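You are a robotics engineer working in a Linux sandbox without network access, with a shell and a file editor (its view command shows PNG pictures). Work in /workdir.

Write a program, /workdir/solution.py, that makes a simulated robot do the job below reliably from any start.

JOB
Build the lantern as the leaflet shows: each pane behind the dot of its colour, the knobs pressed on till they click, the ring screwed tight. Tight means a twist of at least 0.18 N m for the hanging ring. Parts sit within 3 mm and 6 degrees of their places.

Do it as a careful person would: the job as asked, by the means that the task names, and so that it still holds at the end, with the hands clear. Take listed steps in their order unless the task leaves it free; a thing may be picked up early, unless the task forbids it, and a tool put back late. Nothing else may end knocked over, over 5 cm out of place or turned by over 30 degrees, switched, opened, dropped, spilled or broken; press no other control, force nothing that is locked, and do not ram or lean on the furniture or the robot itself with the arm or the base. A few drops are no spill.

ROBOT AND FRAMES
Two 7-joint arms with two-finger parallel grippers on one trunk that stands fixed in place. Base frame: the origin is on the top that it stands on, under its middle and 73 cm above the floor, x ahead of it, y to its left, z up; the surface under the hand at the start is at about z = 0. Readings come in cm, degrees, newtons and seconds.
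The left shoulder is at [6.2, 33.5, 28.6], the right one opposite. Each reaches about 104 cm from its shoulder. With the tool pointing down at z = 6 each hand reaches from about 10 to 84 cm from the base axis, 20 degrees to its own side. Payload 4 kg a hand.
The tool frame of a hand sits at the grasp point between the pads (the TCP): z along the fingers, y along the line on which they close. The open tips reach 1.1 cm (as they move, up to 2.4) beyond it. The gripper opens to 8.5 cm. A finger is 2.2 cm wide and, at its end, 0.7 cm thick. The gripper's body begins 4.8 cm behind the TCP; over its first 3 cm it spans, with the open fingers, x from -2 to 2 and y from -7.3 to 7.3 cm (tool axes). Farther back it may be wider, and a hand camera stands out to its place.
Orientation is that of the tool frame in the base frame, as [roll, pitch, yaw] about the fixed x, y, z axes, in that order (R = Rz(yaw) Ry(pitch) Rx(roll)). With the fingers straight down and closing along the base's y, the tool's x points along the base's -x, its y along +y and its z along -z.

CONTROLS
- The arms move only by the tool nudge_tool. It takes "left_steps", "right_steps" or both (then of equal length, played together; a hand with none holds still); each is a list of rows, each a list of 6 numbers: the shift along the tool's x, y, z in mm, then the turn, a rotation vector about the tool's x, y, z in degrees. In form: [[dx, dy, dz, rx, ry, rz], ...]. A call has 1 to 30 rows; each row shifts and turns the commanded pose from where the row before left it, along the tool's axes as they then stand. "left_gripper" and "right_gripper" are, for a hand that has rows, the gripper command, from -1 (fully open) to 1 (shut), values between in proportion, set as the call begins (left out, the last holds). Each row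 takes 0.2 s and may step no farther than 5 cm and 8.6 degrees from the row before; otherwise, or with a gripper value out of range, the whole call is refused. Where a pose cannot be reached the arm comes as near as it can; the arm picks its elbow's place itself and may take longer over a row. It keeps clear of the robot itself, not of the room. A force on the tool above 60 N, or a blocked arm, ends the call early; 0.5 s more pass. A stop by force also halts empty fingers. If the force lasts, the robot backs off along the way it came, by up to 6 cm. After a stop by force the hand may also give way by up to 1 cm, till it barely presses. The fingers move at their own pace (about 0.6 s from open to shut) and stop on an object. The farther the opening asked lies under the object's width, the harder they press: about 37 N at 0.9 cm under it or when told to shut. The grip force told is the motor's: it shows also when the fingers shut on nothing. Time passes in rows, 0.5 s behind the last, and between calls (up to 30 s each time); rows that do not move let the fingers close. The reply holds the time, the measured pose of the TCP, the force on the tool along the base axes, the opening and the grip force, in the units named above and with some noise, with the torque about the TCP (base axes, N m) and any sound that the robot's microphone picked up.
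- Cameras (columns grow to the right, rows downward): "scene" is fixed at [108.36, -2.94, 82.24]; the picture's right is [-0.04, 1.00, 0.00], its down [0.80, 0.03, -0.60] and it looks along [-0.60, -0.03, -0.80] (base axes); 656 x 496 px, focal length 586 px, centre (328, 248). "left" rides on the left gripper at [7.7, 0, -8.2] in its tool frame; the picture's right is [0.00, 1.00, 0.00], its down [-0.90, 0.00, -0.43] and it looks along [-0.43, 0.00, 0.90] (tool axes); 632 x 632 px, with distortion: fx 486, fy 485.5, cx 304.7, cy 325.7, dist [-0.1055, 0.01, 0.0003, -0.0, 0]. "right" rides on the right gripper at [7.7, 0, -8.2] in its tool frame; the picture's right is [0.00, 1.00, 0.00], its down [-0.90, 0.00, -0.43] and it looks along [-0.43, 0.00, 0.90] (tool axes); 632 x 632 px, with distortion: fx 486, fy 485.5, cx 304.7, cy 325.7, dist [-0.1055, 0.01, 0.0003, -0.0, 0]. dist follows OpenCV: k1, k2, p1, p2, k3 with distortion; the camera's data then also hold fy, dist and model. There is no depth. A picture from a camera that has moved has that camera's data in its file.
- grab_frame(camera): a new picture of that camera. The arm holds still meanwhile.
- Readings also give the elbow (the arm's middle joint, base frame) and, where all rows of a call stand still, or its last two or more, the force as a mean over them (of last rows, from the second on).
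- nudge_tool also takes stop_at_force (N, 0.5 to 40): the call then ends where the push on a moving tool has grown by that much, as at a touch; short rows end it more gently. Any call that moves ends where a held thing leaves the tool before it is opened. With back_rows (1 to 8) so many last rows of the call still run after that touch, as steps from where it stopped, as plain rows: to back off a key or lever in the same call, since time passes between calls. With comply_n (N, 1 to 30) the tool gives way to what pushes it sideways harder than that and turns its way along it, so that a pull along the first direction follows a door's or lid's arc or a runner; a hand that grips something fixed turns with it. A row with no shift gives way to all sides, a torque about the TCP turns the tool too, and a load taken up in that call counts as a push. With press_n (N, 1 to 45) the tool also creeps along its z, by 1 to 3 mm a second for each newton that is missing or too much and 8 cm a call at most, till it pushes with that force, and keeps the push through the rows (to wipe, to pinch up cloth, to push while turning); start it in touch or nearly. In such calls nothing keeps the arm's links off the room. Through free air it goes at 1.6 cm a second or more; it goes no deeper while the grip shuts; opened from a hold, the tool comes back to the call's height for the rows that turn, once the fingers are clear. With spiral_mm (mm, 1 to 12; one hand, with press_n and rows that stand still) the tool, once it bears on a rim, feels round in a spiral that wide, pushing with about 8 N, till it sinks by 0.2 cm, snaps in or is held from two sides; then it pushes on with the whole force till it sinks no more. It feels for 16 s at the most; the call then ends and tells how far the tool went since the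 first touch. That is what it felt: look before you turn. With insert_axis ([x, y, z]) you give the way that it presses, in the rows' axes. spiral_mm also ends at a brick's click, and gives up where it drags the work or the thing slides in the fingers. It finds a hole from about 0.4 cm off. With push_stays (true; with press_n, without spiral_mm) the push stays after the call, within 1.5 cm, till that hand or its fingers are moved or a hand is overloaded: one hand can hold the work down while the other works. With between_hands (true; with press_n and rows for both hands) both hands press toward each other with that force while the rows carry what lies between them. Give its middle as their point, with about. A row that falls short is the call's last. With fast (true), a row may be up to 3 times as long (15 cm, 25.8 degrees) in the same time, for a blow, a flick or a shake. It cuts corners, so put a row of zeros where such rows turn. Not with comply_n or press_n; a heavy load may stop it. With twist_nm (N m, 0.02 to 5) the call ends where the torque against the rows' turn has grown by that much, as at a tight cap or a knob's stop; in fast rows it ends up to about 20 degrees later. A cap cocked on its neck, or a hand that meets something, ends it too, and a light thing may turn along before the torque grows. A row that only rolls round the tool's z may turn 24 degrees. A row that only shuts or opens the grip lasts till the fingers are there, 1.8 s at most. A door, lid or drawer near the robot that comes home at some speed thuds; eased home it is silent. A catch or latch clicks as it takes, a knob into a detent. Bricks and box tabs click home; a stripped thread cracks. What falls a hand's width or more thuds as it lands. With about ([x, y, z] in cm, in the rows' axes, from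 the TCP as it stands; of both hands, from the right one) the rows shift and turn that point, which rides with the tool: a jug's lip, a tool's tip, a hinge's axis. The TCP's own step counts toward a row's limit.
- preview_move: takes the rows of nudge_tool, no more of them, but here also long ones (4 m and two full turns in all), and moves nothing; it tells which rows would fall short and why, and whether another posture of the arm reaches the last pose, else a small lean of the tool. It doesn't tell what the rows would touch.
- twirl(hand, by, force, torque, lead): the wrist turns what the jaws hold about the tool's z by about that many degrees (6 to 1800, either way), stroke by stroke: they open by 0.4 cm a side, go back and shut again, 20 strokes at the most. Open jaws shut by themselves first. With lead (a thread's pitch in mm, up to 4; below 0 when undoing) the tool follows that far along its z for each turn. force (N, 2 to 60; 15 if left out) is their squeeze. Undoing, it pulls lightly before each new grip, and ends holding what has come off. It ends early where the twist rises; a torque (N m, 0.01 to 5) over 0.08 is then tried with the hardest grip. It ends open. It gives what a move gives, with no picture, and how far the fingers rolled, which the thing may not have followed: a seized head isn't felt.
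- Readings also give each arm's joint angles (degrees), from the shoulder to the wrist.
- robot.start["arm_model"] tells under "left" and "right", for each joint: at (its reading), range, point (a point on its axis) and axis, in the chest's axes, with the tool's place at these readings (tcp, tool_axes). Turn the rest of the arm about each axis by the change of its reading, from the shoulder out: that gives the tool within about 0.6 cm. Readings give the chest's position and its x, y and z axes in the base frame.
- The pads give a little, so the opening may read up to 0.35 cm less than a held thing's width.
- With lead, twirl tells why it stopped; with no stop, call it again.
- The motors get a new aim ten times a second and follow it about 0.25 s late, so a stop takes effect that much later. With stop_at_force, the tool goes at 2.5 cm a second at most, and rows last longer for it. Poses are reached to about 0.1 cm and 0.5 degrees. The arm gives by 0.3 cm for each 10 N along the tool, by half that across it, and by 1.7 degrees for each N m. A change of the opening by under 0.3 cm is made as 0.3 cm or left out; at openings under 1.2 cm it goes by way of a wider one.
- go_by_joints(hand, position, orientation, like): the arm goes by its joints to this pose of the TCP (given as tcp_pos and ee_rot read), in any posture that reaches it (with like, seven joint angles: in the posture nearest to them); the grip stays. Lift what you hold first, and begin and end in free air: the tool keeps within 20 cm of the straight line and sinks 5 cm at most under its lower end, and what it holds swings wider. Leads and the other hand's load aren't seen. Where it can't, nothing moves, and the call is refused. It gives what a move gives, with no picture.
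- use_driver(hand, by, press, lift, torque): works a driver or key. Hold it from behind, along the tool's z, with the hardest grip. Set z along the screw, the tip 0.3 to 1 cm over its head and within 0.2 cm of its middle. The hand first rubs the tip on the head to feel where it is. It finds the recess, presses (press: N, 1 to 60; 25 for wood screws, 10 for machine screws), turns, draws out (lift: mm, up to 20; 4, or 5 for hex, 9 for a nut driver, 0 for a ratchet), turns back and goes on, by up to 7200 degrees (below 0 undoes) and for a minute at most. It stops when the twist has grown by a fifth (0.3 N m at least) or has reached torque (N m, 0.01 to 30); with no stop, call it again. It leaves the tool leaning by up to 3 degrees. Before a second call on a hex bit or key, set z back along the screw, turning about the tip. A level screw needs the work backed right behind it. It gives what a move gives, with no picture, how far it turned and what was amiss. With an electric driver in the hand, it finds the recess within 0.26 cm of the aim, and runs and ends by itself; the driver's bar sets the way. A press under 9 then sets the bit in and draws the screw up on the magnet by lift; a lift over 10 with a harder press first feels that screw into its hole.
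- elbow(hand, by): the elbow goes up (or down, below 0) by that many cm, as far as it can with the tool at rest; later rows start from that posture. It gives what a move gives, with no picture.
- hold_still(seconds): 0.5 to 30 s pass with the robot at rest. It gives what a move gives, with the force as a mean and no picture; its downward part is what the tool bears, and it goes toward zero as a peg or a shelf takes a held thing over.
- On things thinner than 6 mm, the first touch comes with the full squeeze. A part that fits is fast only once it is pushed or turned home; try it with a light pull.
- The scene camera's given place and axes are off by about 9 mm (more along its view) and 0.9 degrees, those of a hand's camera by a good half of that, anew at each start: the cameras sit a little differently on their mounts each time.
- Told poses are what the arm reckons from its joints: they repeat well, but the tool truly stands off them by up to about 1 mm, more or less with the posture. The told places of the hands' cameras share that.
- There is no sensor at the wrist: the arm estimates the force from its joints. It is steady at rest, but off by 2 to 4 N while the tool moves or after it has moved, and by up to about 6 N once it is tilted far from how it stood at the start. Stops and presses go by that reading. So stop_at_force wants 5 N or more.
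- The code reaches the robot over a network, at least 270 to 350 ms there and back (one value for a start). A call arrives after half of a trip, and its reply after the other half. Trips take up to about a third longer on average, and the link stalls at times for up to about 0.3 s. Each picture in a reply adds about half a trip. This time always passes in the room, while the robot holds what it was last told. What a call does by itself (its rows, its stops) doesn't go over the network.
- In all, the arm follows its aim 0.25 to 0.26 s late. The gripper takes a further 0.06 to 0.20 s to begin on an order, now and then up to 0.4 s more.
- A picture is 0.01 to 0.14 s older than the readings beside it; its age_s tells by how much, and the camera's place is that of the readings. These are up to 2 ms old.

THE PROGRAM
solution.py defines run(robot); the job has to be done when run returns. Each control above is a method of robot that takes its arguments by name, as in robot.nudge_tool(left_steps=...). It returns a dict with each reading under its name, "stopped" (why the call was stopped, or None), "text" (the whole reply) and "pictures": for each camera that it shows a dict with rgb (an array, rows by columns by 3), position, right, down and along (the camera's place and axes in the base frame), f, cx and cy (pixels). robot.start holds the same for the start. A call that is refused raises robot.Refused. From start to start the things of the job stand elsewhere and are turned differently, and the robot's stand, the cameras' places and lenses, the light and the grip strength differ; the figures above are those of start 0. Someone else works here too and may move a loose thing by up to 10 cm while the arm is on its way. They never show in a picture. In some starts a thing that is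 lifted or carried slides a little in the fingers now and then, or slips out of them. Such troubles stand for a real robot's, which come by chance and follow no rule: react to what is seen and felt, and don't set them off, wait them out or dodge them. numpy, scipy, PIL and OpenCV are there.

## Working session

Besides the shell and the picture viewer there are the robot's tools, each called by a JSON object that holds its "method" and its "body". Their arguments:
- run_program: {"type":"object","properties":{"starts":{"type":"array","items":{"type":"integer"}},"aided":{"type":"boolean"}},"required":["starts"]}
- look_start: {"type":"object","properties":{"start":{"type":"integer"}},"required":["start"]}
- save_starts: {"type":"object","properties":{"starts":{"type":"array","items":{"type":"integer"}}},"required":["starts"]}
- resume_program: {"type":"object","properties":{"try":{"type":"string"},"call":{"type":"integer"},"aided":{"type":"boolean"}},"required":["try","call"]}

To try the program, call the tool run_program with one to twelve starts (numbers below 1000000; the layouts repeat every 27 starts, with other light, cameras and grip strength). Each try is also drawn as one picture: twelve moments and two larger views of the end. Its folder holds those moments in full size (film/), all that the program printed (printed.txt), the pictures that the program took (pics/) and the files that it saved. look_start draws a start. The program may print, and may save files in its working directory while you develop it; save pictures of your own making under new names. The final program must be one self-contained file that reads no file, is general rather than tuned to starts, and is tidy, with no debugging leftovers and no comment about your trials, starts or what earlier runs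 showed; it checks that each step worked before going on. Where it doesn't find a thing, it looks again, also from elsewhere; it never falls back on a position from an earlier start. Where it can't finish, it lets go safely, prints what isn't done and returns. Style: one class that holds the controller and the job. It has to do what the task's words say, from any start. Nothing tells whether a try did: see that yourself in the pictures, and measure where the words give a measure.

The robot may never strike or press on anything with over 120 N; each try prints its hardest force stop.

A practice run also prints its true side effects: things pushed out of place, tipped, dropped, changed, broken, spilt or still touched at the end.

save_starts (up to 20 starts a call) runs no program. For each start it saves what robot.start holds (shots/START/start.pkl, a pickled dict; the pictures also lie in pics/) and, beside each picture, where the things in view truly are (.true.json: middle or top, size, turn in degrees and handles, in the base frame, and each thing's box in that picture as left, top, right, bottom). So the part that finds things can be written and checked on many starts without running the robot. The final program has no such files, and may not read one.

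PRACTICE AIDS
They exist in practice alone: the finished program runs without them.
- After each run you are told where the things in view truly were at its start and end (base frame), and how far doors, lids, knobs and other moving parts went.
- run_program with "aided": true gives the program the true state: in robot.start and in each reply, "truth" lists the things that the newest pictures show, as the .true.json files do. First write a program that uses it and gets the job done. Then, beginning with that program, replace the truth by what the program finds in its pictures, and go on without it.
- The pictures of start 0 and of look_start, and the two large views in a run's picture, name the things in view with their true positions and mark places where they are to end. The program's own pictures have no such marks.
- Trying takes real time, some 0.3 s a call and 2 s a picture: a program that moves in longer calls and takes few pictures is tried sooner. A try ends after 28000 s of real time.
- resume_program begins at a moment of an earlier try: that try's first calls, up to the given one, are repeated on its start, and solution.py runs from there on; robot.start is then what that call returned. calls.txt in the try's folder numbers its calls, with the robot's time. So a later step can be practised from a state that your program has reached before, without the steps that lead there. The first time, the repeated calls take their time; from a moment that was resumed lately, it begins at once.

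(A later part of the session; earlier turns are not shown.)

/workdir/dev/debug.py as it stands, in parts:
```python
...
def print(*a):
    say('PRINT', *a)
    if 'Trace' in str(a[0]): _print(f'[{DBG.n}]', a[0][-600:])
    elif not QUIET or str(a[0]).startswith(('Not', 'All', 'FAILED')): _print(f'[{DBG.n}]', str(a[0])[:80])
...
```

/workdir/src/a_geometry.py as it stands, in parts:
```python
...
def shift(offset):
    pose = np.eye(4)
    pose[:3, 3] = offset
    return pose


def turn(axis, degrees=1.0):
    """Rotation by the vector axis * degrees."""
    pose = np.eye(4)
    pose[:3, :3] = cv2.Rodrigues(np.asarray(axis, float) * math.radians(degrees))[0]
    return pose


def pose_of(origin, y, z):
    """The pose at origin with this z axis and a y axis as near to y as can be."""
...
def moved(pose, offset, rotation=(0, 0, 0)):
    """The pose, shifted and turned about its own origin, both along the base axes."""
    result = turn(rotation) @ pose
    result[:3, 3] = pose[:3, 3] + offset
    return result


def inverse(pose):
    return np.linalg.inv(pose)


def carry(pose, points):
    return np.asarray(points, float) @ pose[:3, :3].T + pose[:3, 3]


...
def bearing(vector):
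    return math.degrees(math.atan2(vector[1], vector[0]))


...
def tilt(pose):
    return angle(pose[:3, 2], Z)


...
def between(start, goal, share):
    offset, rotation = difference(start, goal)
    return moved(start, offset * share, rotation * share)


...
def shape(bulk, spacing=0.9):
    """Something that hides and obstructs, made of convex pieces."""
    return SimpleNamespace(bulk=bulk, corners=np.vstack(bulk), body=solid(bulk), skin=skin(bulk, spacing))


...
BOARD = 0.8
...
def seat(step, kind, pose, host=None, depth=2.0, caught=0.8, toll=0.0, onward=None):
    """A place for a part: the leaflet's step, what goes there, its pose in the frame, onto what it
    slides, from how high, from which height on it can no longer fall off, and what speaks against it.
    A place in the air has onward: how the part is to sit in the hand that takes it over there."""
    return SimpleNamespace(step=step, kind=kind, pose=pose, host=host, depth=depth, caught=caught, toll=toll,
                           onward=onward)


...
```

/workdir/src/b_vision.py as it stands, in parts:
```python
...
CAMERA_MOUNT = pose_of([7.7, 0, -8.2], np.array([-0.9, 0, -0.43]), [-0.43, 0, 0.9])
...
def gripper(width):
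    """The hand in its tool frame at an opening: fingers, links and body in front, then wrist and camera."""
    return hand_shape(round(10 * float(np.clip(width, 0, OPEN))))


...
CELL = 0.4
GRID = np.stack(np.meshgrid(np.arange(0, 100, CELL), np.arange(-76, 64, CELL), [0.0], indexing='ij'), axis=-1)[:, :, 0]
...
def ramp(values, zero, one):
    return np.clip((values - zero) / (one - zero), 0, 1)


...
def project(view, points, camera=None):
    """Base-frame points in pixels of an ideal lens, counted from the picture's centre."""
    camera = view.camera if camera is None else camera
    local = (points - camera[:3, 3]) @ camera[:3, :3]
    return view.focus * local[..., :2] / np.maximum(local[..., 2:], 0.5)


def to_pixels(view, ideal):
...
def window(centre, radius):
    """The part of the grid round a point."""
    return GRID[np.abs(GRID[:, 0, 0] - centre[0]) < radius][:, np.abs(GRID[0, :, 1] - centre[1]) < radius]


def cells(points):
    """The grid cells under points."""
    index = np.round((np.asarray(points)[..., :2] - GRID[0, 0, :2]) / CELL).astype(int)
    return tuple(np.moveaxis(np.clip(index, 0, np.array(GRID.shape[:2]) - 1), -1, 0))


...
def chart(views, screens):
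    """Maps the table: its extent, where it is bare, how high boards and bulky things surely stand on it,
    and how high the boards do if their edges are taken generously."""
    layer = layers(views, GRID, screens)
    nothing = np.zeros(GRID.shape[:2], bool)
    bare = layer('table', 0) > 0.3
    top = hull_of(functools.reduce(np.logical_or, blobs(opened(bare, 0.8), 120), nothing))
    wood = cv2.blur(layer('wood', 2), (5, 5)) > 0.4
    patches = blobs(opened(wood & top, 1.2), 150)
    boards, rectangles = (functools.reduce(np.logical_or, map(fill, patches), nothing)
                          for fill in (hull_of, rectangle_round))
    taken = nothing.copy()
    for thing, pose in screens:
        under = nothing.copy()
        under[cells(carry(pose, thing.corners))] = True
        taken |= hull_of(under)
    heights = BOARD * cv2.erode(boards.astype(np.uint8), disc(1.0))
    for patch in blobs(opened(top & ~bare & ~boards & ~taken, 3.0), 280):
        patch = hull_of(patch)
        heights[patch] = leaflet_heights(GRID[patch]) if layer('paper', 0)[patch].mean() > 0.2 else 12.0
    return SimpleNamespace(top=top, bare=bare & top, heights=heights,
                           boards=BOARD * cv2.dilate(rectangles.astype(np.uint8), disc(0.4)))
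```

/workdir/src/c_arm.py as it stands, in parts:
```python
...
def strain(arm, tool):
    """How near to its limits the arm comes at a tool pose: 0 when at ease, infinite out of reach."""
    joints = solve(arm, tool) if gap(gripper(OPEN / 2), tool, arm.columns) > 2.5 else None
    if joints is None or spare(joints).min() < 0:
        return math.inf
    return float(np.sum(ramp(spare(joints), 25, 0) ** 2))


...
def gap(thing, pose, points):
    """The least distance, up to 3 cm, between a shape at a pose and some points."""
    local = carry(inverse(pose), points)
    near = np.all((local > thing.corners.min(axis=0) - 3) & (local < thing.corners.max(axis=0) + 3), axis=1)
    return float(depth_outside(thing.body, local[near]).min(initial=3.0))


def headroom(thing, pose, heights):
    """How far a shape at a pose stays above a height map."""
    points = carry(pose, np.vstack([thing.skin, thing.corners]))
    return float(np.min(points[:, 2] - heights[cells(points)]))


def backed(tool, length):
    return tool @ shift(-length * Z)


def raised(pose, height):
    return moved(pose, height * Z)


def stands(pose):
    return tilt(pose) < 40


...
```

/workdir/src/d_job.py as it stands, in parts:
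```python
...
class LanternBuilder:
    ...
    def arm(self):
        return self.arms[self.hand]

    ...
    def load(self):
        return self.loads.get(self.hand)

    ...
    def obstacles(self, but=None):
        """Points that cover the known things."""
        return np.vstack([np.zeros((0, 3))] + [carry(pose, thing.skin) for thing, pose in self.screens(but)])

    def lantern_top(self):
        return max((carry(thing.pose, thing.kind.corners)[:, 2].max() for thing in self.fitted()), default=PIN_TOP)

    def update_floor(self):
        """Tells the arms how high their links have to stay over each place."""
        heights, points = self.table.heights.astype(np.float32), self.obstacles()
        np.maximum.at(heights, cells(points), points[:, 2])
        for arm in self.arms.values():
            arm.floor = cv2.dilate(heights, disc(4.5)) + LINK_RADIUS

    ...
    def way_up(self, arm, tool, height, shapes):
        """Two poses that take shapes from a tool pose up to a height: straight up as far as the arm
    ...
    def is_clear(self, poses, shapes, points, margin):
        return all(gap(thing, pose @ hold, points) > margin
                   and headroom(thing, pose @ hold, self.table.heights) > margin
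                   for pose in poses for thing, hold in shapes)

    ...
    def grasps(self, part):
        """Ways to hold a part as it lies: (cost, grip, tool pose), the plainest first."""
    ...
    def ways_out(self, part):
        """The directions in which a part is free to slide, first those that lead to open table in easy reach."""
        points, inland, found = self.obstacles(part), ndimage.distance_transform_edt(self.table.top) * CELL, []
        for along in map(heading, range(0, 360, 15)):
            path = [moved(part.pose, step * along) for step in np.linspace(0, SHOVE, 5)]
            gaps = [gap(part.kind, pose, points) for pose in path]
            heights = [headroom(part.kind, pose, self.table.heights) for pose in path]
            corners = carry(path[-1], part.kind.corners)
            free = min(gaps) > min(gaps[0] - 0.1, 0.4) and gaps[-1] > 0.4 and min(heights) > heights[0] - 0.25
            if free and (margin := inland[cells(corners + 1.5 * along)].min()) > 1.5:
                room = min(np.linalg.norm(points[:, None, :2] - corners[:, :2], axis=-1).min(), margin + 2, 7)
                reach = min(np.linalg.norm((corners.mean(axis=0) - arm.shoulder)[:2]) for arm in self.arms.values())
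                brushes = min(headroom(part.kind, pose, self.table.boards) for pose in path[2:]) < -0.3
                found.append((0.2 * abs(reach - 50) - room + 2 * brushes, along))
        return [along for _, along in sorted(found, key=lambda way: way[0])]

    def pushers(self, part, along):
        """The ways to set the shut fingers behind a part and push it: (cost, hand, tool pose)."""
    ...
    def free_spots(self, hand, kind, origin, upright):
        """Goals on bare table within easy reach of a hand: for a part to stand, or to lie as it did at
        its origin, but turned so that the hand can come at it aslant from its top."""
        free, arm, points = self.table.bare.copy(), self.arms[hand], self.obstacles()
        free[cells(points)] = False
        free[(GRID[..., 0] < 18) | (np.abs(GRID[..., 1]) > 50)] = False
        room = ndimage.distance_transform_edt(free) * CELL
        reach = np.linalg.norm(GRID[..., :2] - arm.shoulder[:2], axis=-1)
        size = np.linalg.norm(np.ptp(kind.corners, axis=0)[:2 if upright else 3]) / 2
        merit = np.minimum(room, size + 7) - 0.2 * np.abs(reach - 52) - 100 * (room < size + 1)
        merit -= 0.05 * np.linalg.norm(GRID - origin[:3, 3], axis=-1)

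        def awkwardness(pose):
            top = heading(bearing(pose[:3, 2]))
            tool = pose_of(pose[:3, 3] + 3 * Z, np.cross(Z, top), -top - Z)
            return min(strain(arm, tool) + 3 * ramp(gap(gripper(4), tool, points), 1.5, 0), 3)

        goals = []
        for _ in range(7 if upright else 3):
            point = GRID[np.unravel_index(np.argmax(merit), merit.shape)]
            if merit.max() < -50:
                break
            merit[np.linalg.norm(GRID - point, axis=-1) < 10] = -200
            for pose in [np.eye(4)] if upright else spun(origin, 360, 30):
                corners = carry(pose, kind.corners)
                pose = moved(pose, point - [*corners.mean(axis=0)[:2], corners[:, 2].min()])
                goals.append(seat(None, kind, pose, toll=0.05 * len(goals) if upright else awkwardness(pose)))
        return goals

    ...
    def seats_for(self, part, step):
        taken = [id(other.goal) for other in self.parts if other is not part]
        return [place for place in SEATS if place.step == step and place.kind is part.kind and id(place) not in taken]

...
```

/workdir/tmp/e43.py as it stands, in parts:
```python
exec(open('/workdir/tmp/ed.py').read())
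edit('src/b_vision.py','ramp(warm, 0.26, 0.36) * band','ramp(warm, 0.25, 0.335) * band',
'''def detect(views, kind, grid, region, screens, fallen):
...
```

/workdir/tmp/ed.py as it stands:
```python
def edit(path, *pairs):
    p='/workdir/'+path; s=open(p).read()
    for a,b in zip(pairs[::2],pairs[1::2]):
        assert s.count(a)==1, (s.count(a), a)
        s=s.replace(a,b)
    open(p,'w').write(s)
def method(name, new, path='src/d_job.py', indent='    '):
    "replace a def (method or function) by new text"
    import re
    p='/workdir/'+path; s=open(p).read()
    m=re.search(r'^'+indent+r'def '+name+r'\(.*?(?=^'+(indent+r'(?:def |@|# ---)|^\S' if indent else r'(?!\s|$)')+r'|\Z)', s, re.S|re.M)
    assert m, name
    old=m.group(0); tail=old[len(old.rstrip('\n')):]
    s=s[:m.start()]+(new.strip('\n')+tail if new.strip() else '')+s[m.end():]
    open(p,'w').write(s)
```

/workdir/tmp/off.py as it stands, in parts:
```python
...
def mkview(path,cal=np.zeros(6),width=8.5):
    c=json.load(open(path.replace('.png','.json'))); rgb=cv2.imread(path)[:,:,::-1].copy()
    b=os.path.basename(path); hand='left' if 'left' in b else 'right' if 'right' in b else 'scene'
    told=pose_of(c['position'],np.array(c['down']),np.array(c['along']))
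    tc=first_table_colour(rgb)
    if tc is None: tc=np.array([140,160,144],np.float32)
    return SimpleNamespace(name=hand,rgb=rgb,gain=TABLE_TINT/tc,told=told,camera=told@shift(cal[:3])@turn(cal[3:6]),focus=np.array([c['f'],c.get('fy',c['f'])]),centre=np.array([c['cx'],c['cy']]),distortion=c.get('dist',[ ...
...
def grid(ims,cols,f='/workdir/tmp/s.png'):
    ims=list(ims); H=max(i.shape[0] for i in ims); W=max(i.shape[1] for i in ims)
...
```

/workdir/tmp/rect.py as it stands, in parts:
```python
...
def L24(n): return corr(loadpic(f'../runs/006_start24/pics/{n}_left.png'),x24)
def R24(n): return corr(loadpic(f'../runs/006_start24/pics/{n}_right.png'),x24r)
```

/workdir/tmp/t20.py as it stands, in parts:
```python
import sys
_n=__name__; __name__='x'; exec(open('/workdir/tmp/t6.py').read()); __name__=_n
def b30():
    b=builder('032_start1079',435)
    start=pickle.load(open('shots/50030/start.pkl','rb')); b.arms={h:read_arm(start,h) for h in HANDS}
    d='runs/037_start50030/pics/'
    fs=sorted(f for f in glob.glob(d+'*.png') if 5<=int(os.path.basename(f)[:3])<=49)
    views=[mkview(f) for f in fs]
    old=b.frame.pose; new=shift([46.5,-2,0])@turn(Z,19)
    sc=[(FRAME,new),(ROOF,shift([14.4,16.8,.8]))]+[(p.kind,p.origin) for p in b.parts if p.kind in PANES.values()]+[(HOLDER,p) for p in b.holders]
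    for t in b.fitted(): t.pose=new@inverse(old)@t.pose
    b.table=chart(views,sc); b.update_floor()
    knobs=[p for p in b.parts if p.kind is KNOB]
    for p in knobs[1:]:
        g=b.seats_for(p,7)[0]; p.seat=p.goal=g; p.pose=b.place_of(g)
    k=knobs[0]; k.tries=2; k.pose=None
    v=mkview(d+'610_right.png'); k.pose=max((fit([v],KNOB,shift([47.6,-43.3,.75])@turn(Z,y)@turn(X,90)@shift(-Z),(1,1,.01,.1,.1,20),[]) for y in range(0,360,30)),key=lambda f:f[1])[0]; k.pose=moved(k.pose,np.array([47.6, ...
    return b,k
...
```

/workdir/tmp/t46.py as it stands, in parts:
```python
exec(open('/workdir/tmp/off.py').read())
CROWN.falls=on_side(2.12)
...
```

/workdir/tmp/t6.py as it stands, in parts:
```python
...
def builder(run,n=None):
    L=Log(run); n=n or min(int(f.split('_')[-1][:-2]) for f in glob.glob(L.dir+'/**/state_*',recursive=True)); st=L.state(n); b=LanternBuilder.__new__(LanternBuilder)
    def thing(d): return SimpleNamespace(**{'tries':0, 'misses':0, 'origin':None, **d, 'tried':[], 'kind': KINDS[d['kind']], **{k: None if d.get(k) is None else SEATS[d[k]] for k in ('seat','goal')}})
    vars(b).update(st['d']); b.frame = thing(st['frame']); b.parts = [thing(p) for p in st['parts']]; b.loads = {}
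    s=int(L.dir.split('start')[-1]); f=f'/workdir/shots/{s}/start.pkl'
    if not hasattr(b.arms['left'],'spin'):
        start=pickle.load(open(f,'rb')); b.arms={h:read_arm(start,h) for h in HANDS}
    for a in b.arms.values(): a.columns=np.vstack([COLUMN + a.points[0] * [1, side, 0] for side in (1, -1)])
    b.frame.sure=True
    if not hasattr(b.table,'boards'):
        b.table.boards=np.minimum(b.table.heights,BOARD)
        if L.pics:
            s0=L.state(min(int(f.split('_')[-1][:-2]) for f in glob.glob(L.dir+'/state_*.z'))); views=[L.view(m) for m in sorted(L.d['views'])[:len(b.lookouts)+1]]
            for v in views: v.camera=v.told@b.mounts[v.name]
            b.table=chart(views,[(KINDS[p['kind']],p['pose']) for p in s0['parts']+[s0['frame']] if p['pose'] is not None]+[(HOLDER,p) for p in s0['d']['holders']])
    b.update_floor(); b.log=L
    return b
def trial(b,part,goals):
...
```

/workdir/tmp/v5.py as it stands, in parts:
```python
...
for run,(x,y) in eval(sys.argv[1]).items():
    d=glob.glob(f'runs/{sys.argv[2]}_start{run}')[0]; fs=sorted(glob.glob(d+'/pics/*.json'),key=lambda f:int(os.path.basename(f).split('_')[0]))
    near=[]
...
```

View /workdir/tmp/s.png

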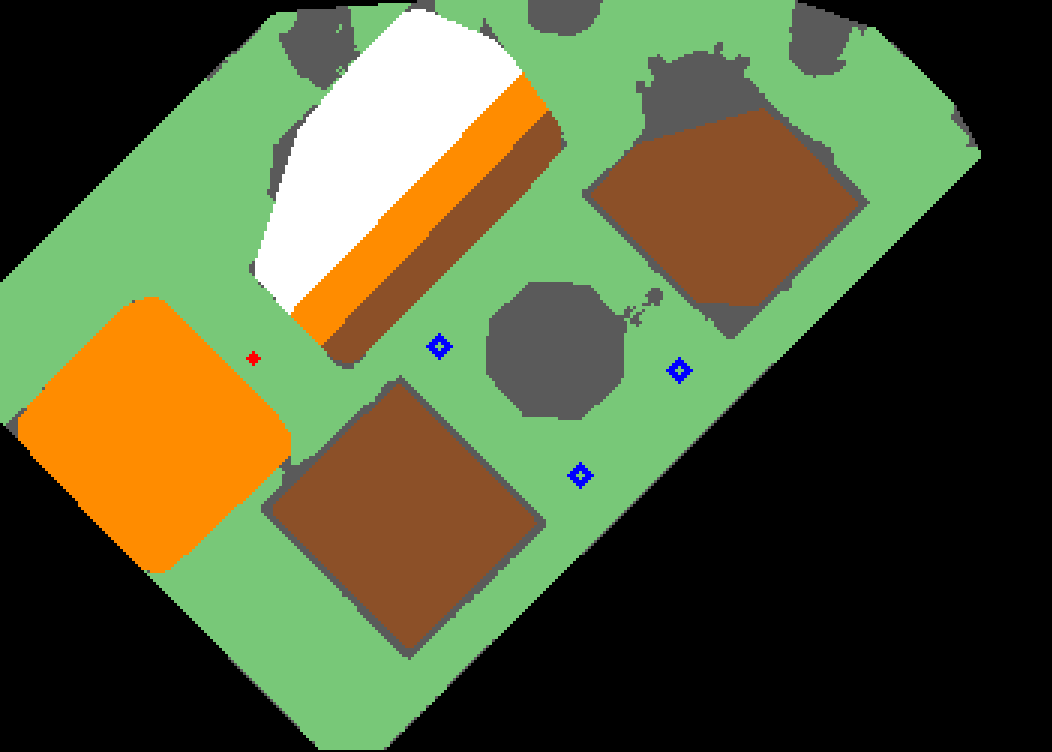

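```bash
cd /workdir && python3 - <<'E'
import json,glob,collections
S=collections.defaultdict(list)
for f in glob.glob('shots/*/pics/*.true.json'):
    d=json.load(open(f)); d=d if isinstance(d,list) else d.get('things',d)
    for t in d:
        if 'lantern' in t['name'] and 'leaflet' not in t['name']: continue
        S[t['name']].append((tuple(t.get('size',t.get('size_cm',[]))),(t.get('middle') or t.get('middle_cm') or [0,0,0])[2]))
for k,v in S.items(): print(k,len(v),collections.Counter(v).most_common(4))
E
cat > tmp/t21.py <<'E'
_n=__name__; __name__='x'; exec(open('/workdir/tmp/t20.py').read().replace('_n=','_m=').replace('=_n','=_m')); 
b,k=b30(); p0=k.pose; H=b.table.heights.copy()
for h in (12,9,8):
    b.table.heights=np.where(H==12,h,H); 
    for yaw in (0,45,90,135):
        k.pose=moved(shift(carry(p0,1.07*Z))@turn(Z,yaw)@shift(-carry(p0,1.07*Z))@p0,0*Z); print('H',h); trial(b,k,b.seats_for(k,7))
E
python3 tmp/t21.py
```

```text
drip pan 423 [(((5.6, 5.6, 1.1), 0), 423)]
smoke hood 423 [(((5.2, 4.9, 1.2), 0), 423)]
acorn knob 423 [(((1.5, 1.5, 2.1), 0), 423)]
H 12
knob [ 47.6  -42.23   0.75] tilt 90.0 yaw 0.0 ax -90 FAIL 5.3s
H 12
knob [ 46.84 -42.54   0.75] tilt 90.0 yaw 45.0 ax -45 FAIL 4.4s
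H 12
knob [ 46.53 -43.3    0.75] tilt 90.0 yaw 90.0 ax -0 FAIL 4.4s
H 12
knob [ 46.84 -44.06   0.75] tilt 90.0 yaw 135.0 ax 45 FAIL 5.0s
H 9
knob [ 47.6  -42.23   0.75] tilt 90.0 yaw 0.0 ax -90 FAIL 4.7s
H 9
knob [ 46.84 -42.54   0.75] tilt 90.0 yaw 45.0 ax -45 cost 0.67 (place 0.10) right h 0.95 w 1.5 aside -0.00 lean 0->0 to lie  1.6s
  knob [ 52.51 -35.49   0.75] tilt 90.0 yaw 165.0 ax 75 cost 4.22 (place 1.14) right h 0.95 w 1.5 aside -0.75 lean 45->45 to seat  0.9s
H 9
knob [ 46.53 -43.3    0.75] tilt 90.0 yaw 90.0 ax -0 FAIL 4.3s
H 9
knob [ 46.84 -44.06   0.75] tilt 90.0 yaw 135.0 ax 45 cost 1.67 (place 0.10) right h 1.07 w 2.15 aside 0.00 lean 0->0 to lie  1.4s
  knob [ 52.51 -35.49   0.75] tilt 90.0 yaw 165.0 ax 75 cost 4.22 (place 1.14) right h 0.95 w 1.5 aside -0.75 lean 45->45 to seat  0.6s
H 8
knob [ 47.6  -42.23   0.75] tilt 90.0 yaw 0.0 ax -90 SHOVE 30 right cost 0.14 [ 45.41 -44.63   2.62] tilt 180.0 yaw -60.0 ax 0 1.7s
  knob [ 52.36 -39.48   0.75] tilt 90.0 yaw 0.0 ax -90 FAIL 4.0s
H 8
knob [ 46.84 -42.54   0.75] tilt 90.0 yaw 45.0 ax -45 cost 0.18 (place 0.10) right h 0.95 w 1.5 aside -0.00 lean 0->0 to lie  1.6s
  knob [ 52.51 -35.49   0.75] tilt 90.0 yaw 165.0 ax 75 cost 4.22 (place 1.14) right h 0.95 w 1.5 aside -0.75 lean 45->45 to seat  0.7s
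H 8
knob [ 46.53 -43.3    0.75] tilt 90.0 yaw 90.0 ax -0 SHOVE 30 right cost 0.16 [ 44.93 -44.88   2.62] tilt 180.0 yaw -60.0 ax 0 1.6s
  knob [ 51.29 -40.55   0.75] tilt 90.0 yaw 90.0 ax -0 FAIL 4.1s
H 8
knob [ 46.84 -44.06   0.75] tilt 90.0 yaw 135.0 ax 45 cost 1.18 (place 0.10) right h 1.07 w 2.15 aside 0.00 lean 0->0 to lie  1.4s
  knob [ 52.51 -35.49   0.75] tilt 90.0 yaw 165.0 ax 75 cost 4.22 (place 1.14) right h 0.95 w 1.5 aside -0.75 lean 45->45 to seat  0.7s
```

```bash
cd /workdir && cat > tmp/v6.py <<'E'
exec(open('/workdir/tmp/off.py').read())
d=glob.glob('runs/'+sys.argv[1]+'*')[0]; a,z=int(sys.argv[2]),int(sys.argv[3]); W=int(sys.argv[4]) if len(sys.argv)>4 else 250
fs=sorted(glob.glob(d+'/pics/*.json'),key=lambda f:int(os.path.basename(f).split('_')[0]))
ims=[]
for f in fs:
    n=int(os.path.basename(f).split('_')[0])
    if a<=n<=z:
        c=json.load(open(f)); t=pose_of(c['position'],np.array(c['down']),np.array(c['along']))@inverse(CAMERA_MOUNT)
        im=cv2.resize(cv2.imread(f.replace('.json','.png')),(W,W),interpolation=cv2.INTER_AREA)
        cv2.putText(im,f'{os.path.basename(f)[:5]} {t[:3,3].round().astype(int)} {180-tilt(t):.0f}',(3,14),0,.45,(0,0,255),1); ims.append(im)
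print(len(ims)); grid(ims[:30],1500//W)
E
python3 tmp/v6.py 037_start50031 400 600; grep -h "knob" runs/0{2[5-9],3[0-7]}_*/printed.txt | sed -E 's/^\[[0-9]+\] //' | cut -c1-60 | sort | uniq -c | sort -rn; ls -d runs/0{2[5-9],3[0-7]}_* | wc -l
```

```text
27
     12 knob: it is out of reach
     10 knob: it can neither be grasped nor pushed
      7 knob: it is not where it was seen before
      3 knob: the fingers missed it
      1 knob: the fingers met something
      1 knob: something is in the way: stopped in row 9 (right hand)
      1 knob: something is in the way: stopped in row 8 (right hand)
      1 knob: something is in the way: stopped in row 6 (right hand)
      1 knob: something is in the way: stopped in row 13 (right hand
      1 knob: something is in the way: stopped in row 10 (right hand
      1 Not fitted: knob, crown, smoke hood, ring.
71
```

View /workdir/tmp/s.png

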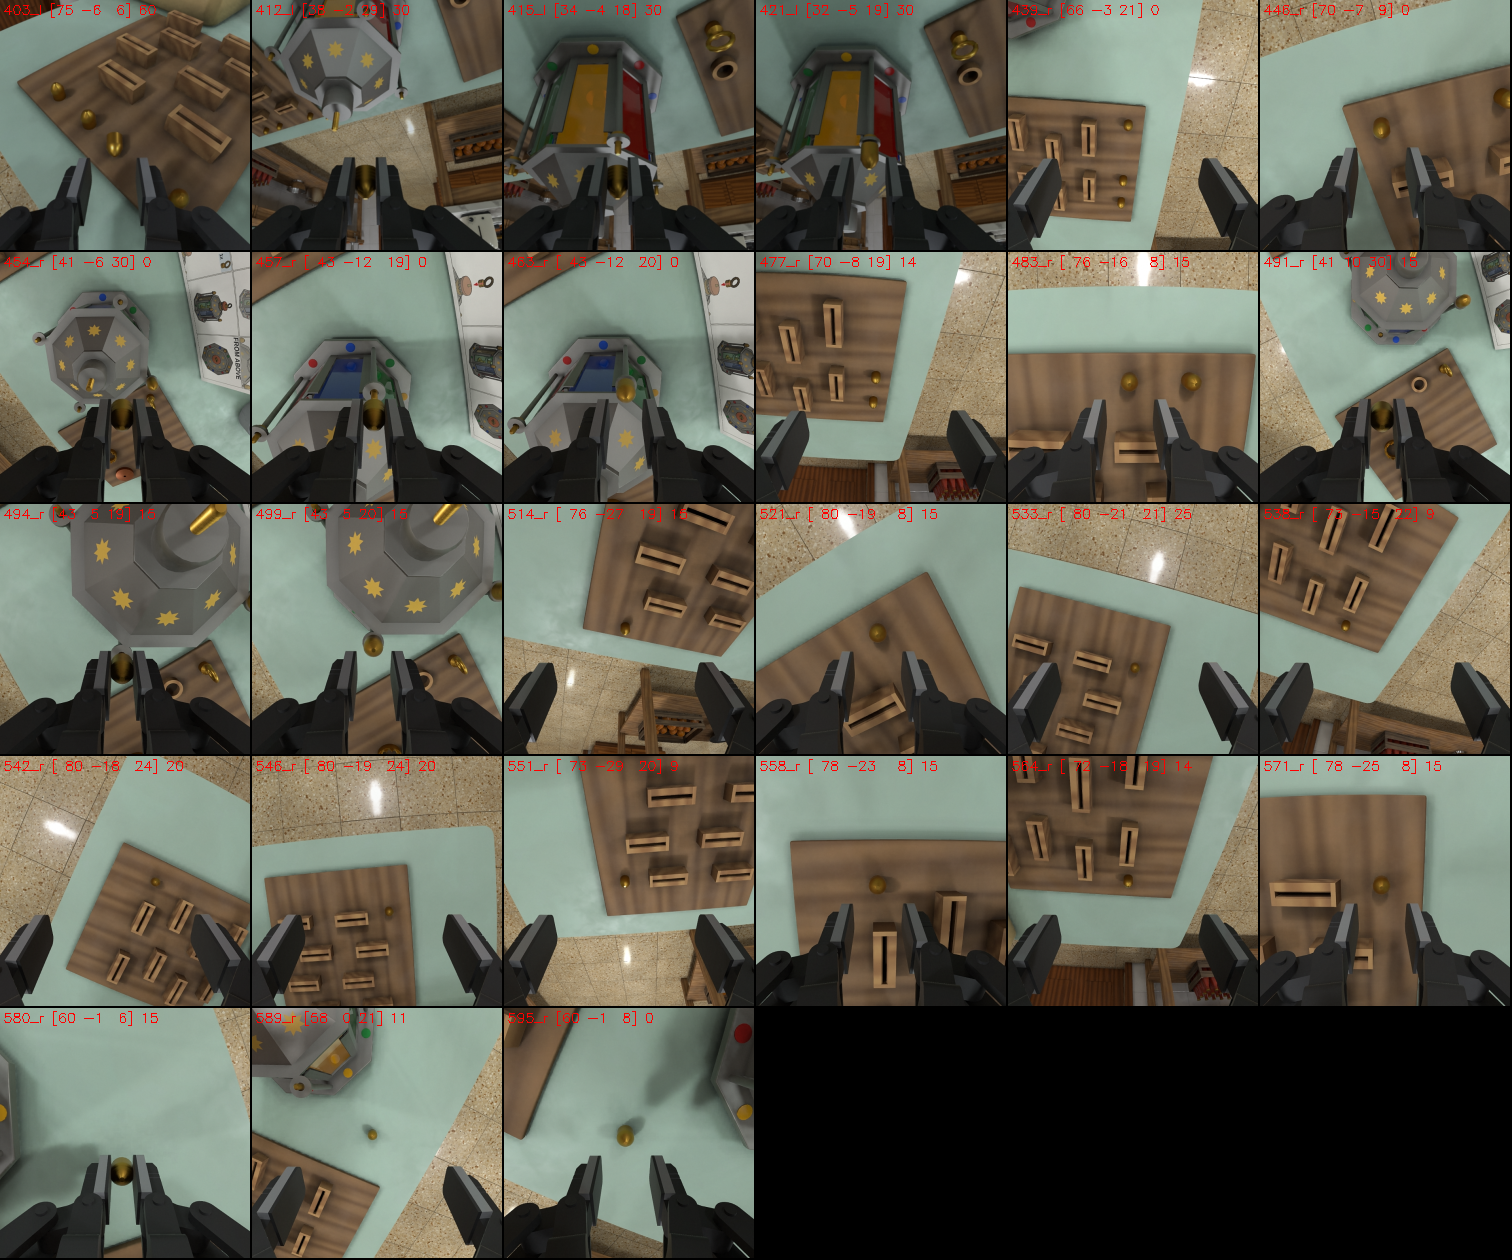

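```bash
cd /workdir && cat > tmp/t22.py <<'E'
_n=__name__; __name__='x'; exec(open('/workdir/tmp/t20.py').read().replace('_n=','_m=').replace('=_n','=_m')); 
import collections
b,k=b30(); p0=k.pose; H=b.table.heights.copy(); b.table.heights=np.where(H==12,8.5,H); b.update_floor()
def why(self, arm, part, way, tool, points):
    tips = carry(tool, gripper(way.width).tips)
    lowest = carry(part.pose, part.kind.corners)[:, 2].min()
    above = carry(inverse(part.pose), tips)[:, 2] if stands(part.pose) else tips[:, 2] - lowest
    if not way.low and above.min() < 0.05: return 'tips'
    if headroom(gripper(way.width), tool, self.table.heights) < -0.15: return 'headroom'
    wide = gripper(way.width + 1.6)
    room = min(gap(wide, pose, points) for pose in (tool, backed(tool, 2.5), backed(tool, 5), raised(tool, 4)))
    if room < 0.25 or gap(gripper(way.width + 0.4), tool, carry(part.pose, part.kind.skin)) < 0: return 'room'
    cost = max(strain(arm, pose) for pose in (tool, backed(tool, 5), raised(tool, 4)))
    if cost==math.inf: return 'strain'
    shapes = [(wide, np.eye(4)), (part.kind, inverse(tool) @ part.pose)]
    up = self.way_up(arm, tool, self.lantern_top() + 3, shapes)
    if not up: return 'noup'
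    if not self.is_clear([between(*up, share) for share in (0.25, 0.5, 0.75)], shapes, points, 0.8): return 'upclear'
    return 'ok'
for d in ([0,0,0],[4.76,2.75,0]):
    k.pose=moved(p0,np.array(d,float)); pts=b.obstacles(k)
    print(collections.Counter(why(b,b.arms['right'],k,w,t,pts) for c,w,t in b.grasps(k)),[(round(bearing(a)),len(b.pushers(k,a))) for a in b.ways_out(k)])
# basket rim height by plane sweep
d='runs/037_start50030/pics/'; vs=[mkview(d+f'{n}_right.png') for n in (610,614,619,631)]
g=window(np.array([52,-46,0.]),16); ims=[]
for z in (0,5,6.5,8,10):
    acc=[]
    for v in vs:
        px=to_pixels(v,project(v,(g+z*Z).reshape(-1,3))).reshape(*g.shape[:2],2).astype(np.float32)
        px=cv2.resize(px,None,fx=3.7,fy=3.7); acc.append(cv2.remap(v.rgb[:,:,::-1].copy(),px[...,0],px[...,1],1))
    im=np.mean(acc,axis=0).astype(np.uint8); cv2.putText(im,str(z),(3,14),0,.5,(0,0,255),1); ims.append(im)
grid(ims,5)
E
python3 tmp/t22.py
```

```text
Counter({'tips': 1104, 'headroom': 156}) [(30, 1), (45, 1), (60, 0), (75, 0), (90, 0), (105, 0), (-135, 1), (120, 0), (-150, 0), (135, 0), (-165, 0), (150, 0), (180, 0), (165, 0)]
Counter({'tips': 1104, 'headroom': 156}) [(105, 0), (90, 0), (120, 0), (-150, 0), (135, 0), (75, 0), (60, 0), (-165, 0), (150, 0), (180, 0), (165, 0)]
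```

View /workdir/tmp/s.png

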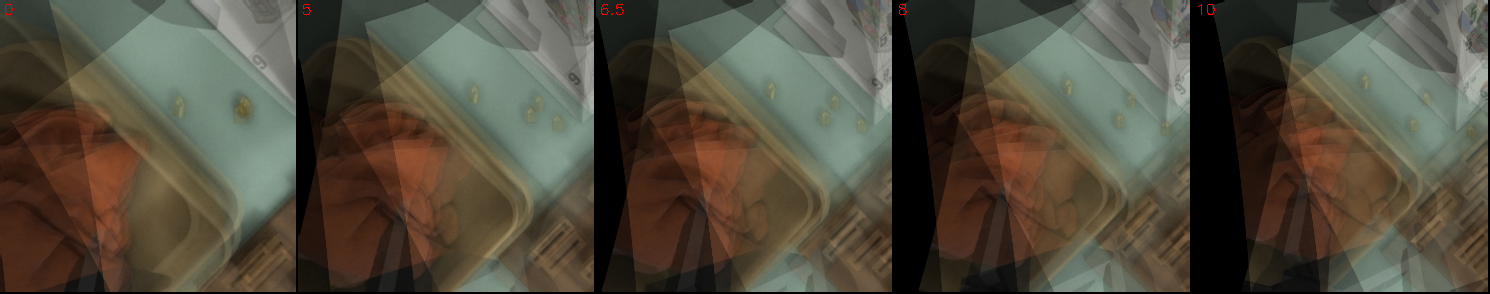

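```bash
cd /workdir && python3 - <<'E'
import sys; sys.path.insert(0,'tmp')
from ed import *
edit('src/b_vision.py',
'''    and how high the boards do if their edges are taken generously."""''',
'''    how far the bulky ones are away, and how high the boards stand if their edges are taken generously."""''',
"> 0.2 else 12.0","> 0.2 else 8.5",
'''heights=heights,
                           boards=''','''heights=heights,
                           space=ndimage.distance_transform_edt(heights < 2) * CELL,
                           boards=''')
edit('src/d_job.py',
'''                reach = min(np.linalg.norm((corners.mean(axis=0) - arm.shoulder)[:2]) for arm in self.arms.values())
''','''                room += min(self.table.space[cells(corners)].min(), 10)
                reach = min(np.linalg.norm((corners.mean(axis=0) - arm.shoulder)[:2]) for arm in self.arms.values())
''',
'''        """Goals on bare table within easy reach of a hand: for a part to stand, or to lie as it did at
        its origin, but turned so that the hand can come at it aslant from its top."""''',
'''        """Goals on bare table, within easy reach of a hand and away from bulky things: for a part to stand,
        or to lie as it did at its origin, but turned so that the hand can come at it aslant from its top."""''',
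'''        merit -= 0.05 * np.linalg.norm(GRID - origin[:3, 3], axis=-1)
''','''        cramped = 3 * ramp(self.table.space, size + 9, size + 4)
        merit -= cramped + 0.05 * np.linalg.norm(GRID - origin[:3, 3], axis=-1)
''',
'''            return min(strain(arm, tool) + 3 * ramp(gap(gripper(4), tool, points), 1.5, 0), 3)
''','''            blocked = ramp(gap(gripper(4), tool, points), 1.5, 0) + (headroom(gripper(4), tool, self.table.heights) < 0)
            return min(strain(arm, tool) + 3 * blocked, 3)
''',
'''                goals.append(seat(None, kind, pose, toll=0.05 * len(goals) if upright else awkwardness(pose)))
''','''                toll = cramped[cells(point)] + (0.05 * len(goals) if upright else awkwardness(pose))
                goals.append(seat(None, kind, pose, toll=toll))
''')
edit('tmp/t6.py',"    b.update_floor(); b.log=L","    if not hasattr(b.table,'space'): H=b.table.heights; b.table.heights=np.where(H==12,8.5,H); b.table.space=ndimage.distance_transform_edt(H<2)*CELL\n    b.update_floor(); b.log=L")
E
cat > tmp/t23.py <<'E'
_n=__name__; __name__='x'; exec(open('/workdir/tmp/t20.py').read().replace('_n=','_m=').replace('=_n','=_m')); 
def lying(x,y,z,yaw): return shift([x,y,z+.75])@turn(Z,yaw+90)@turn(X,90)@shift(-1.07*Z)
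b,k=b30()
if sys.argv[1]=='a':
  for xy in ((47.6,-43.3),(47.6,-36.5),(52.5,-35.5)):
    for yaw in (0,45,90,135):
        k.pose=lying(*xy,0,yaw); trial(b,k,b.seats_for(k,7))
else:
  for xy in ((79.8,-17),(70,-7)):
    for yaw in range(0,360,45):
        k.pose=lying(*xy,BOARD,yaw); trial(b,k,b.seats_for(k,7))
E
python3 tmp/t23.py a > tmp/a.txt & python3 tmp/t23.py b > tmp/b.txt; wait; cat tmp/a.txt; echo; cat tmp/b.txt
```

```text
knob [ 46.53 -43.3    0.75] tilt 90.0 yaw 90.0 ax -0 SHOVE 45 right cost 0.15 [ 45.45 -45.51   2.62] tilt 180.0 yaw -45.0 ax 0 3.4s
  knob [ 50.42 -39.41   0.75] tilt 90.0 yaw 90.0 ax -0 SHOVE 60 right cost 1.29 [ 49.83 -41.23   2.86] tilt 160.0 yaw -75.0 ax -75 3.3s
    knob [ 53.17 -34.65   0.75] tilt 90.0 yaw 90.0 ax -0 cost 1.00 (place 0.00) right h 1.07 w 2.15 aside 0.00 lean 0->0 to lie  3.0s
      knob [50.18 13.83  0.75] tilt 90.0 yaw -120.0 ax 150 cost 3.89 (place 1.14) right h 0.95 w 1.5 aside -0.75 lean 45->45 to seat  2.2s
knob [ 46.84 -44.06   0.75] tilt 90.0 yaw 135.0 ax 45 cost 1.81 (place 0.74) right h 1.07 w 2.15 aside 0.00 lean 0->0 to lie  2.1s
  knob [ 48.91 -15.71   0.75] tilt 90.0 yaw 75.0 ax -15 cost 4.99 (place 2.01) right h 1.15 w 1.5 aside 0.40 lean 30->60 to stand  7.9s
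    knob [49.2 14.4  0. ] tilt 0.0 yaw 90.0 ax 0 cost 0.55 (place 0.55) left h 0.95 w 1.5 aside 0.00 lean 0->0 to seat  1.0s
knob [ 47.6  -44.37   0.75] tilt 90.0 yaw 180.0 ax 90 SHOVE 45 right cost 0.15 [ 45.39 -45.45   2.62] tilt 180.0 yaw -45.0 ax 0 4.0s
  knob [ 51.49 -40.48   0.75] tilt 90.0 yaw 180.0 ax 90 SHOVE 60 right cost 1.30 [ 49.7  -41.29   2.86] tilt 160.0 yaw -75.0 ax -75 3.8s
    knob [ 54.24 -35.72   0.75] tilt 90.0 yaw 180.0 ax 90 cost 4.50 (place 1.14) right h 0.95 w 1.5 aside -0.75 lean 45->45 to seat  1.8s
knob [ 48.36 -44.06   0.75] tilt 90.0 yaw -135.0 ax 135 cost 0.07 (place 0.00) right h 0.95 w 1.5 aside 0.00 lean 0->0 to lie  3.2s
  knob [62.91  2.29  0.75] tilt 90.0 yaw 15.0 ax -75 cost 3.89 (place 1.14) right h 0.95 w 1.5 aside -0.75 lean 45->45 to seat  1.4s
knob [ 46.53 -36.5    0.75] tilt 90.0 yaw 90.0 ax -0 SHOVE -105 right cost 1.49 [ 48.74 -34.73   2.86] tilt 160.0 yaw 120.0 ax 120 4.0s
  knob [ 45.11 -41.81   0.75] tilt 90.0 yaw 90.0 ax -0 cost 0.55 (place 0.00) right h 0.95 w 1.5 aside 0.40 lean 0->0 to lie  2.8s
    knob [50.18 13.83  0.75] tilt 90.0 yaw -120.0 ax 150 cost 3.89 (place 1.14) right h 0.95 w 1.5 aside -0.75 lean 45->45 to seat  1.8s
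knob [ 46.84 -37.26   0.75] tilt 90.0 yaw 135.0 ax 45 SHOVE -105 right cost 3.50 [ 49.69 -33.04   2.77] tilt 140.0 yaw -150.0 ax -150 3.6s
  knob [ 45.42 -42.57   0.75] tilt 90.0 yaw 135.0 ax 45 cost 1.13 (place 0.00) right h 1.07 w 2.15 aside 0.00 lean 0->0 to lie  2.8s
    knob [50.29 14.11  0.75] tilt 90.0 yaw -105.0 ax 165 cost 3.89 (place 1.14) right h 0.95 w 1.5 aside -0.75 lean 45->45 to seat  2.1s
knob [ 47.6  -37.57   0.75] tilt 90.0 yaw 180.0 ax 90 cost 5.97 (place 3.18) right h 1.15 w 1.5 aside -0.75 lean 30->30 to lie  2.6s
  knob [ 50.   -17.13   0.75] tilt 90.0 yaw 180.0 ax 90 cost 0.00 (place 0.00) right h 0.95 w 1.5 aside -0.00 lean 0->0 to lie  9.1s
    knob [50.18 13.83  0.75] tilt 90.0 yaw -120.0 ax 150 cost 3.89 (place 1.14) right h 0.95 w 1.5 aside -0.75 lean 45->45 to seat  2.2s
knob [ 48.36 -37.26   0.75] tilt 90.0 yaw -135.0 ax 135 SHOVE -120 right cost 1.17 [ 49.63 -34.02   2.86] tilt 160.0 yaw 15.0 ax -165 2.9s
  knob [ 45.61 -42.02   0.75] tilt 90.0 yaw -135.0 ax 135 cost 0.54 (place 0.35) right h 0.95 w 1.5 aside 0.00 lean 0->0 to lie  2.5s
    knob [50.29 14.11  0.75] tilt 90.0 yaw -105.0 ax 165 cost 3.89 (place 1.14) right h 0.95 w 1.5 aside -0.75 lean 45->45 to seat  1.5s
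knob [ 51.43 -35.5    0.75] tilt 90.0 yaw 90.0 ax -0 cost 0.01 (place 0.00) right h 0.95 w 1.5 aside -0.00 lean 0->0 to lie  1.7s
  knob [63.2   2.33  0.75] tilt 90.0 yaw -0.0 ax -90 cost 4.12 (place 1.14) right h 0.95 w 1.5 aside -0.75 lean 45->45 to seat  1.3s
knob [ 51.74 -36.26   0.75] tilt 90.0 yaw 135.0 ax 45 cost 4.44 (place 1.14) right h 0.95 w 1.5 aside -0.75 lean 45->45 to seat  0.8s
knob [ 52.5  -36.57   0.75] tilt 90.0 yaw 180.0 ax 90 cost 0.01 (place 0.00) right h 0.95 w 1.5 aside 0.00 lean 0->0 to lie  2.6s
  knob [63.2   2.33  0.75] tilt 90.0 yaw -0.0 ax -90 cost 4.12 (place 1.14) right h 0.95 w 1.5 aside -0.75 lean 45->45 to seat  1.4s
knob [ 53.26 -36.26   0.75] tilt 90.0 yaw -135.0 ax 135 cost 0.01 (place 0.00) right h 0.95 w 1.5 aside 0.00 lean 0->0 to lie  2.0s
  knob [62.91  2.29  0.75] tilt 90.0 yaw 15.0 ax -75 cost 3.89 (place 1.14) right h 0.95 w 1.5 aside -0.75 lean 45->45 to seat  0.9s

knob [ 78.73 -17.     1.55] tilt 90.0 yaw 90.0 ax -0 cost 2.52 (place 0.98) right h 0.95 w 1.5 aside -0.40 lean 15->15 to lie  4.2s
  knob [50.18 13.83  0.75] tilt 90.0 yaw -120.0 ax 150 cost 3.89 (place 1.14) right h 0.95 w 1.5 aside -0.75 lean 45->45 to seat  1.5s
knob [ 79.04 -17.76   1.55] tilt 90.0 yaw 135.0 ax 45 cost 1.07 (place 0.07) right h 0.95 w 1.5 aside 0.00 lean 15->15 to lie  3.1s
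  knob [62.91  2.29  0.75] tilt 90.0 yaw 15.0 ax -75 cost 3.89 (place 1.14) right h 0.95 w 1.5 aside -0.75 lean 45->45 to seat  1.9s
knob [ 79.8  -18.07   1.55] tilt 90.0 yaw 180.0 ax 90 cost 2.36 (place 0.05) right h 1.07 w 2.15 aside -0.00 lean 15->15 to lie  3.0s
  knob [ 79.77 -42.98   0.75] tilt 90.0 yaw -150.0 ax 120 cost 3.89 (place 1.14) right h 0.95 w 1.5 aside -0.75 lean 45->45 to seat  1.6s
knob [ 80.56 -17.76   1.55] tilt 90.0 yaw -135.0 ax 135 cost 4.29 (place 1.14) right h 0.95 w 1.5 aside 0.75 lean 45->45 to seat  2.4s
knob [ 80.87 -17.     1.55] tilt 90.0 yaw -90.0 ax 180 cost 5.46 (place 1.14) right h 0.95 w 1.5 aside -0.75 lean 45->45 to seat  1.8s
knob [ 80.56 -16.24   1.55] tilt 90.0 yaw -45.0 ax -135 cost 4.24 (place 1.14) right h 0.95 w 1.5 aside -0.75 lean 45->45 to seat  1.8s
knob [ 79.8  -15.93   1.55] tilt 90.0 yaw -0.0 ax -90 cost 2.38 (place 0.06) right h 1.07 w 2.15 aside -0.00 lean 15->15 to lie  2.8s
  knob [ 80.18 -41.43   0.75] tilt 90.0 yaw -60.0 ax -150 cost 1.05 (place 0.05) right h 0.95 w 1.5 aside 0.00 lean 15->15 to lie  2.3s
    knob [63.2   2.33  0.75] tilt 90.0 yaw 0.0 ax -90 cost 4.12 (place 1.14) right h 0.95 w 1.5 aside -0.75 lean 45->45 to seat  2.1s
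knob [ 79.04 -16.24   1.55] tilt 90.0 yaw 45.0 ax -45 cost 2.13 (place 0.13) right h 1.07 w 2.15 aside 0.00 lean 15->15 to lie  4.0s
  knob [63.49  2.29  0.75] tilt 90.0 yaw -15.0 ax -105 cost 4.76 (place 0.92) right h 0.95 w 1.5 aside -0.75 lean 60->30 to seat  2.3s
knob [68.93 -7.    1.55] tilt 90.0 yaw 90.0 ax -0 cost 0.13 (place 0.00) right h 0.95 w 1.5 aside -0.00 lean 0->0 to lie  5.7s
  knob [63.2   2.33  0.75] tilt 90.0 yaw -0.0 ax -90 cost 4.12 (place 1.14) right h 0.95 w 1.5 aside -0.75 lean 45->45 to seat  2.4s
knob [69.24 -7.76  1.55] tilt 90.0 yaw 135.0 ax 45 cost 0.01 (place 0.00) right h 0.95 w 1.5 aside -0.00 lean 0->0 to lie  4.5s
  knob [62.91  2.29  0.75] tilt 90.0 yaw 15.0 ax -75 cost 3.89 (place 1.14) right h 0.95 w 1.5 aside -0.75 lean 45->45 to seat  1.6s
knob [70.   -8.07  1.55] tilt 90.0 yaw 180.0 ax 90 cost 4.39 (place 1.53) left h 0.95 w 1.5 aside -0.75 lean 60->30 to seat  3.4s
knob [70.76 -7.76  1.55] tilt 90.0 yaw -135.0 ax 135 cost 3.89 (place 1.14) right h 0.95 w 1.5 aside -0.75 lean 45->45 to seat  2.2s
knob [71.07 -7.    1.55] tilt 90.0 yaw -90.0 ax 180 cost 0.13 (place 0.00) right h 0.95 w 1.5 aside 0.00 lean 0->0 to lie  6.6s
  knob [63.2   2.33  0.75] tilt 90.0 yaw -0.0 ax -90 cost 4.12 (place 1.14) right h 0.95 w 1.5 aside -0.75 lean 45->45 to seat  3.0s
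knob [70.76 -6.24  1.55] tilt 90.0 yaw -45.0 ax -135 cost 4.41 (place 1.14) right h 0.95 w 1.5 aside -0.75 lean 45->45 to seat  2.0s
knob [70.   -5.93  1.55] tilt 90.0 yaw -0.0 ax -90 cost 4.53 (place 1.14) right h 0.95 w 1.5 aside -0.75 lean 45->45 to seat  1.7s
knob [69.24 -6.24  1.55] tilt 90.0 yaw 45.0 ax -45 cost 0.01 (place 0.00) right h 0.95 w 1.5 aside -0.00 lean 0->0 to lie  4.8s
  knob [62.91  2.29  0.75] tilt 90.0 yaw 15.0 ax -75 cost 3.89 (place 1.14) right h 0.95 w 1.5 aside -0.75 lean 45->45 to seat  1.7s
```

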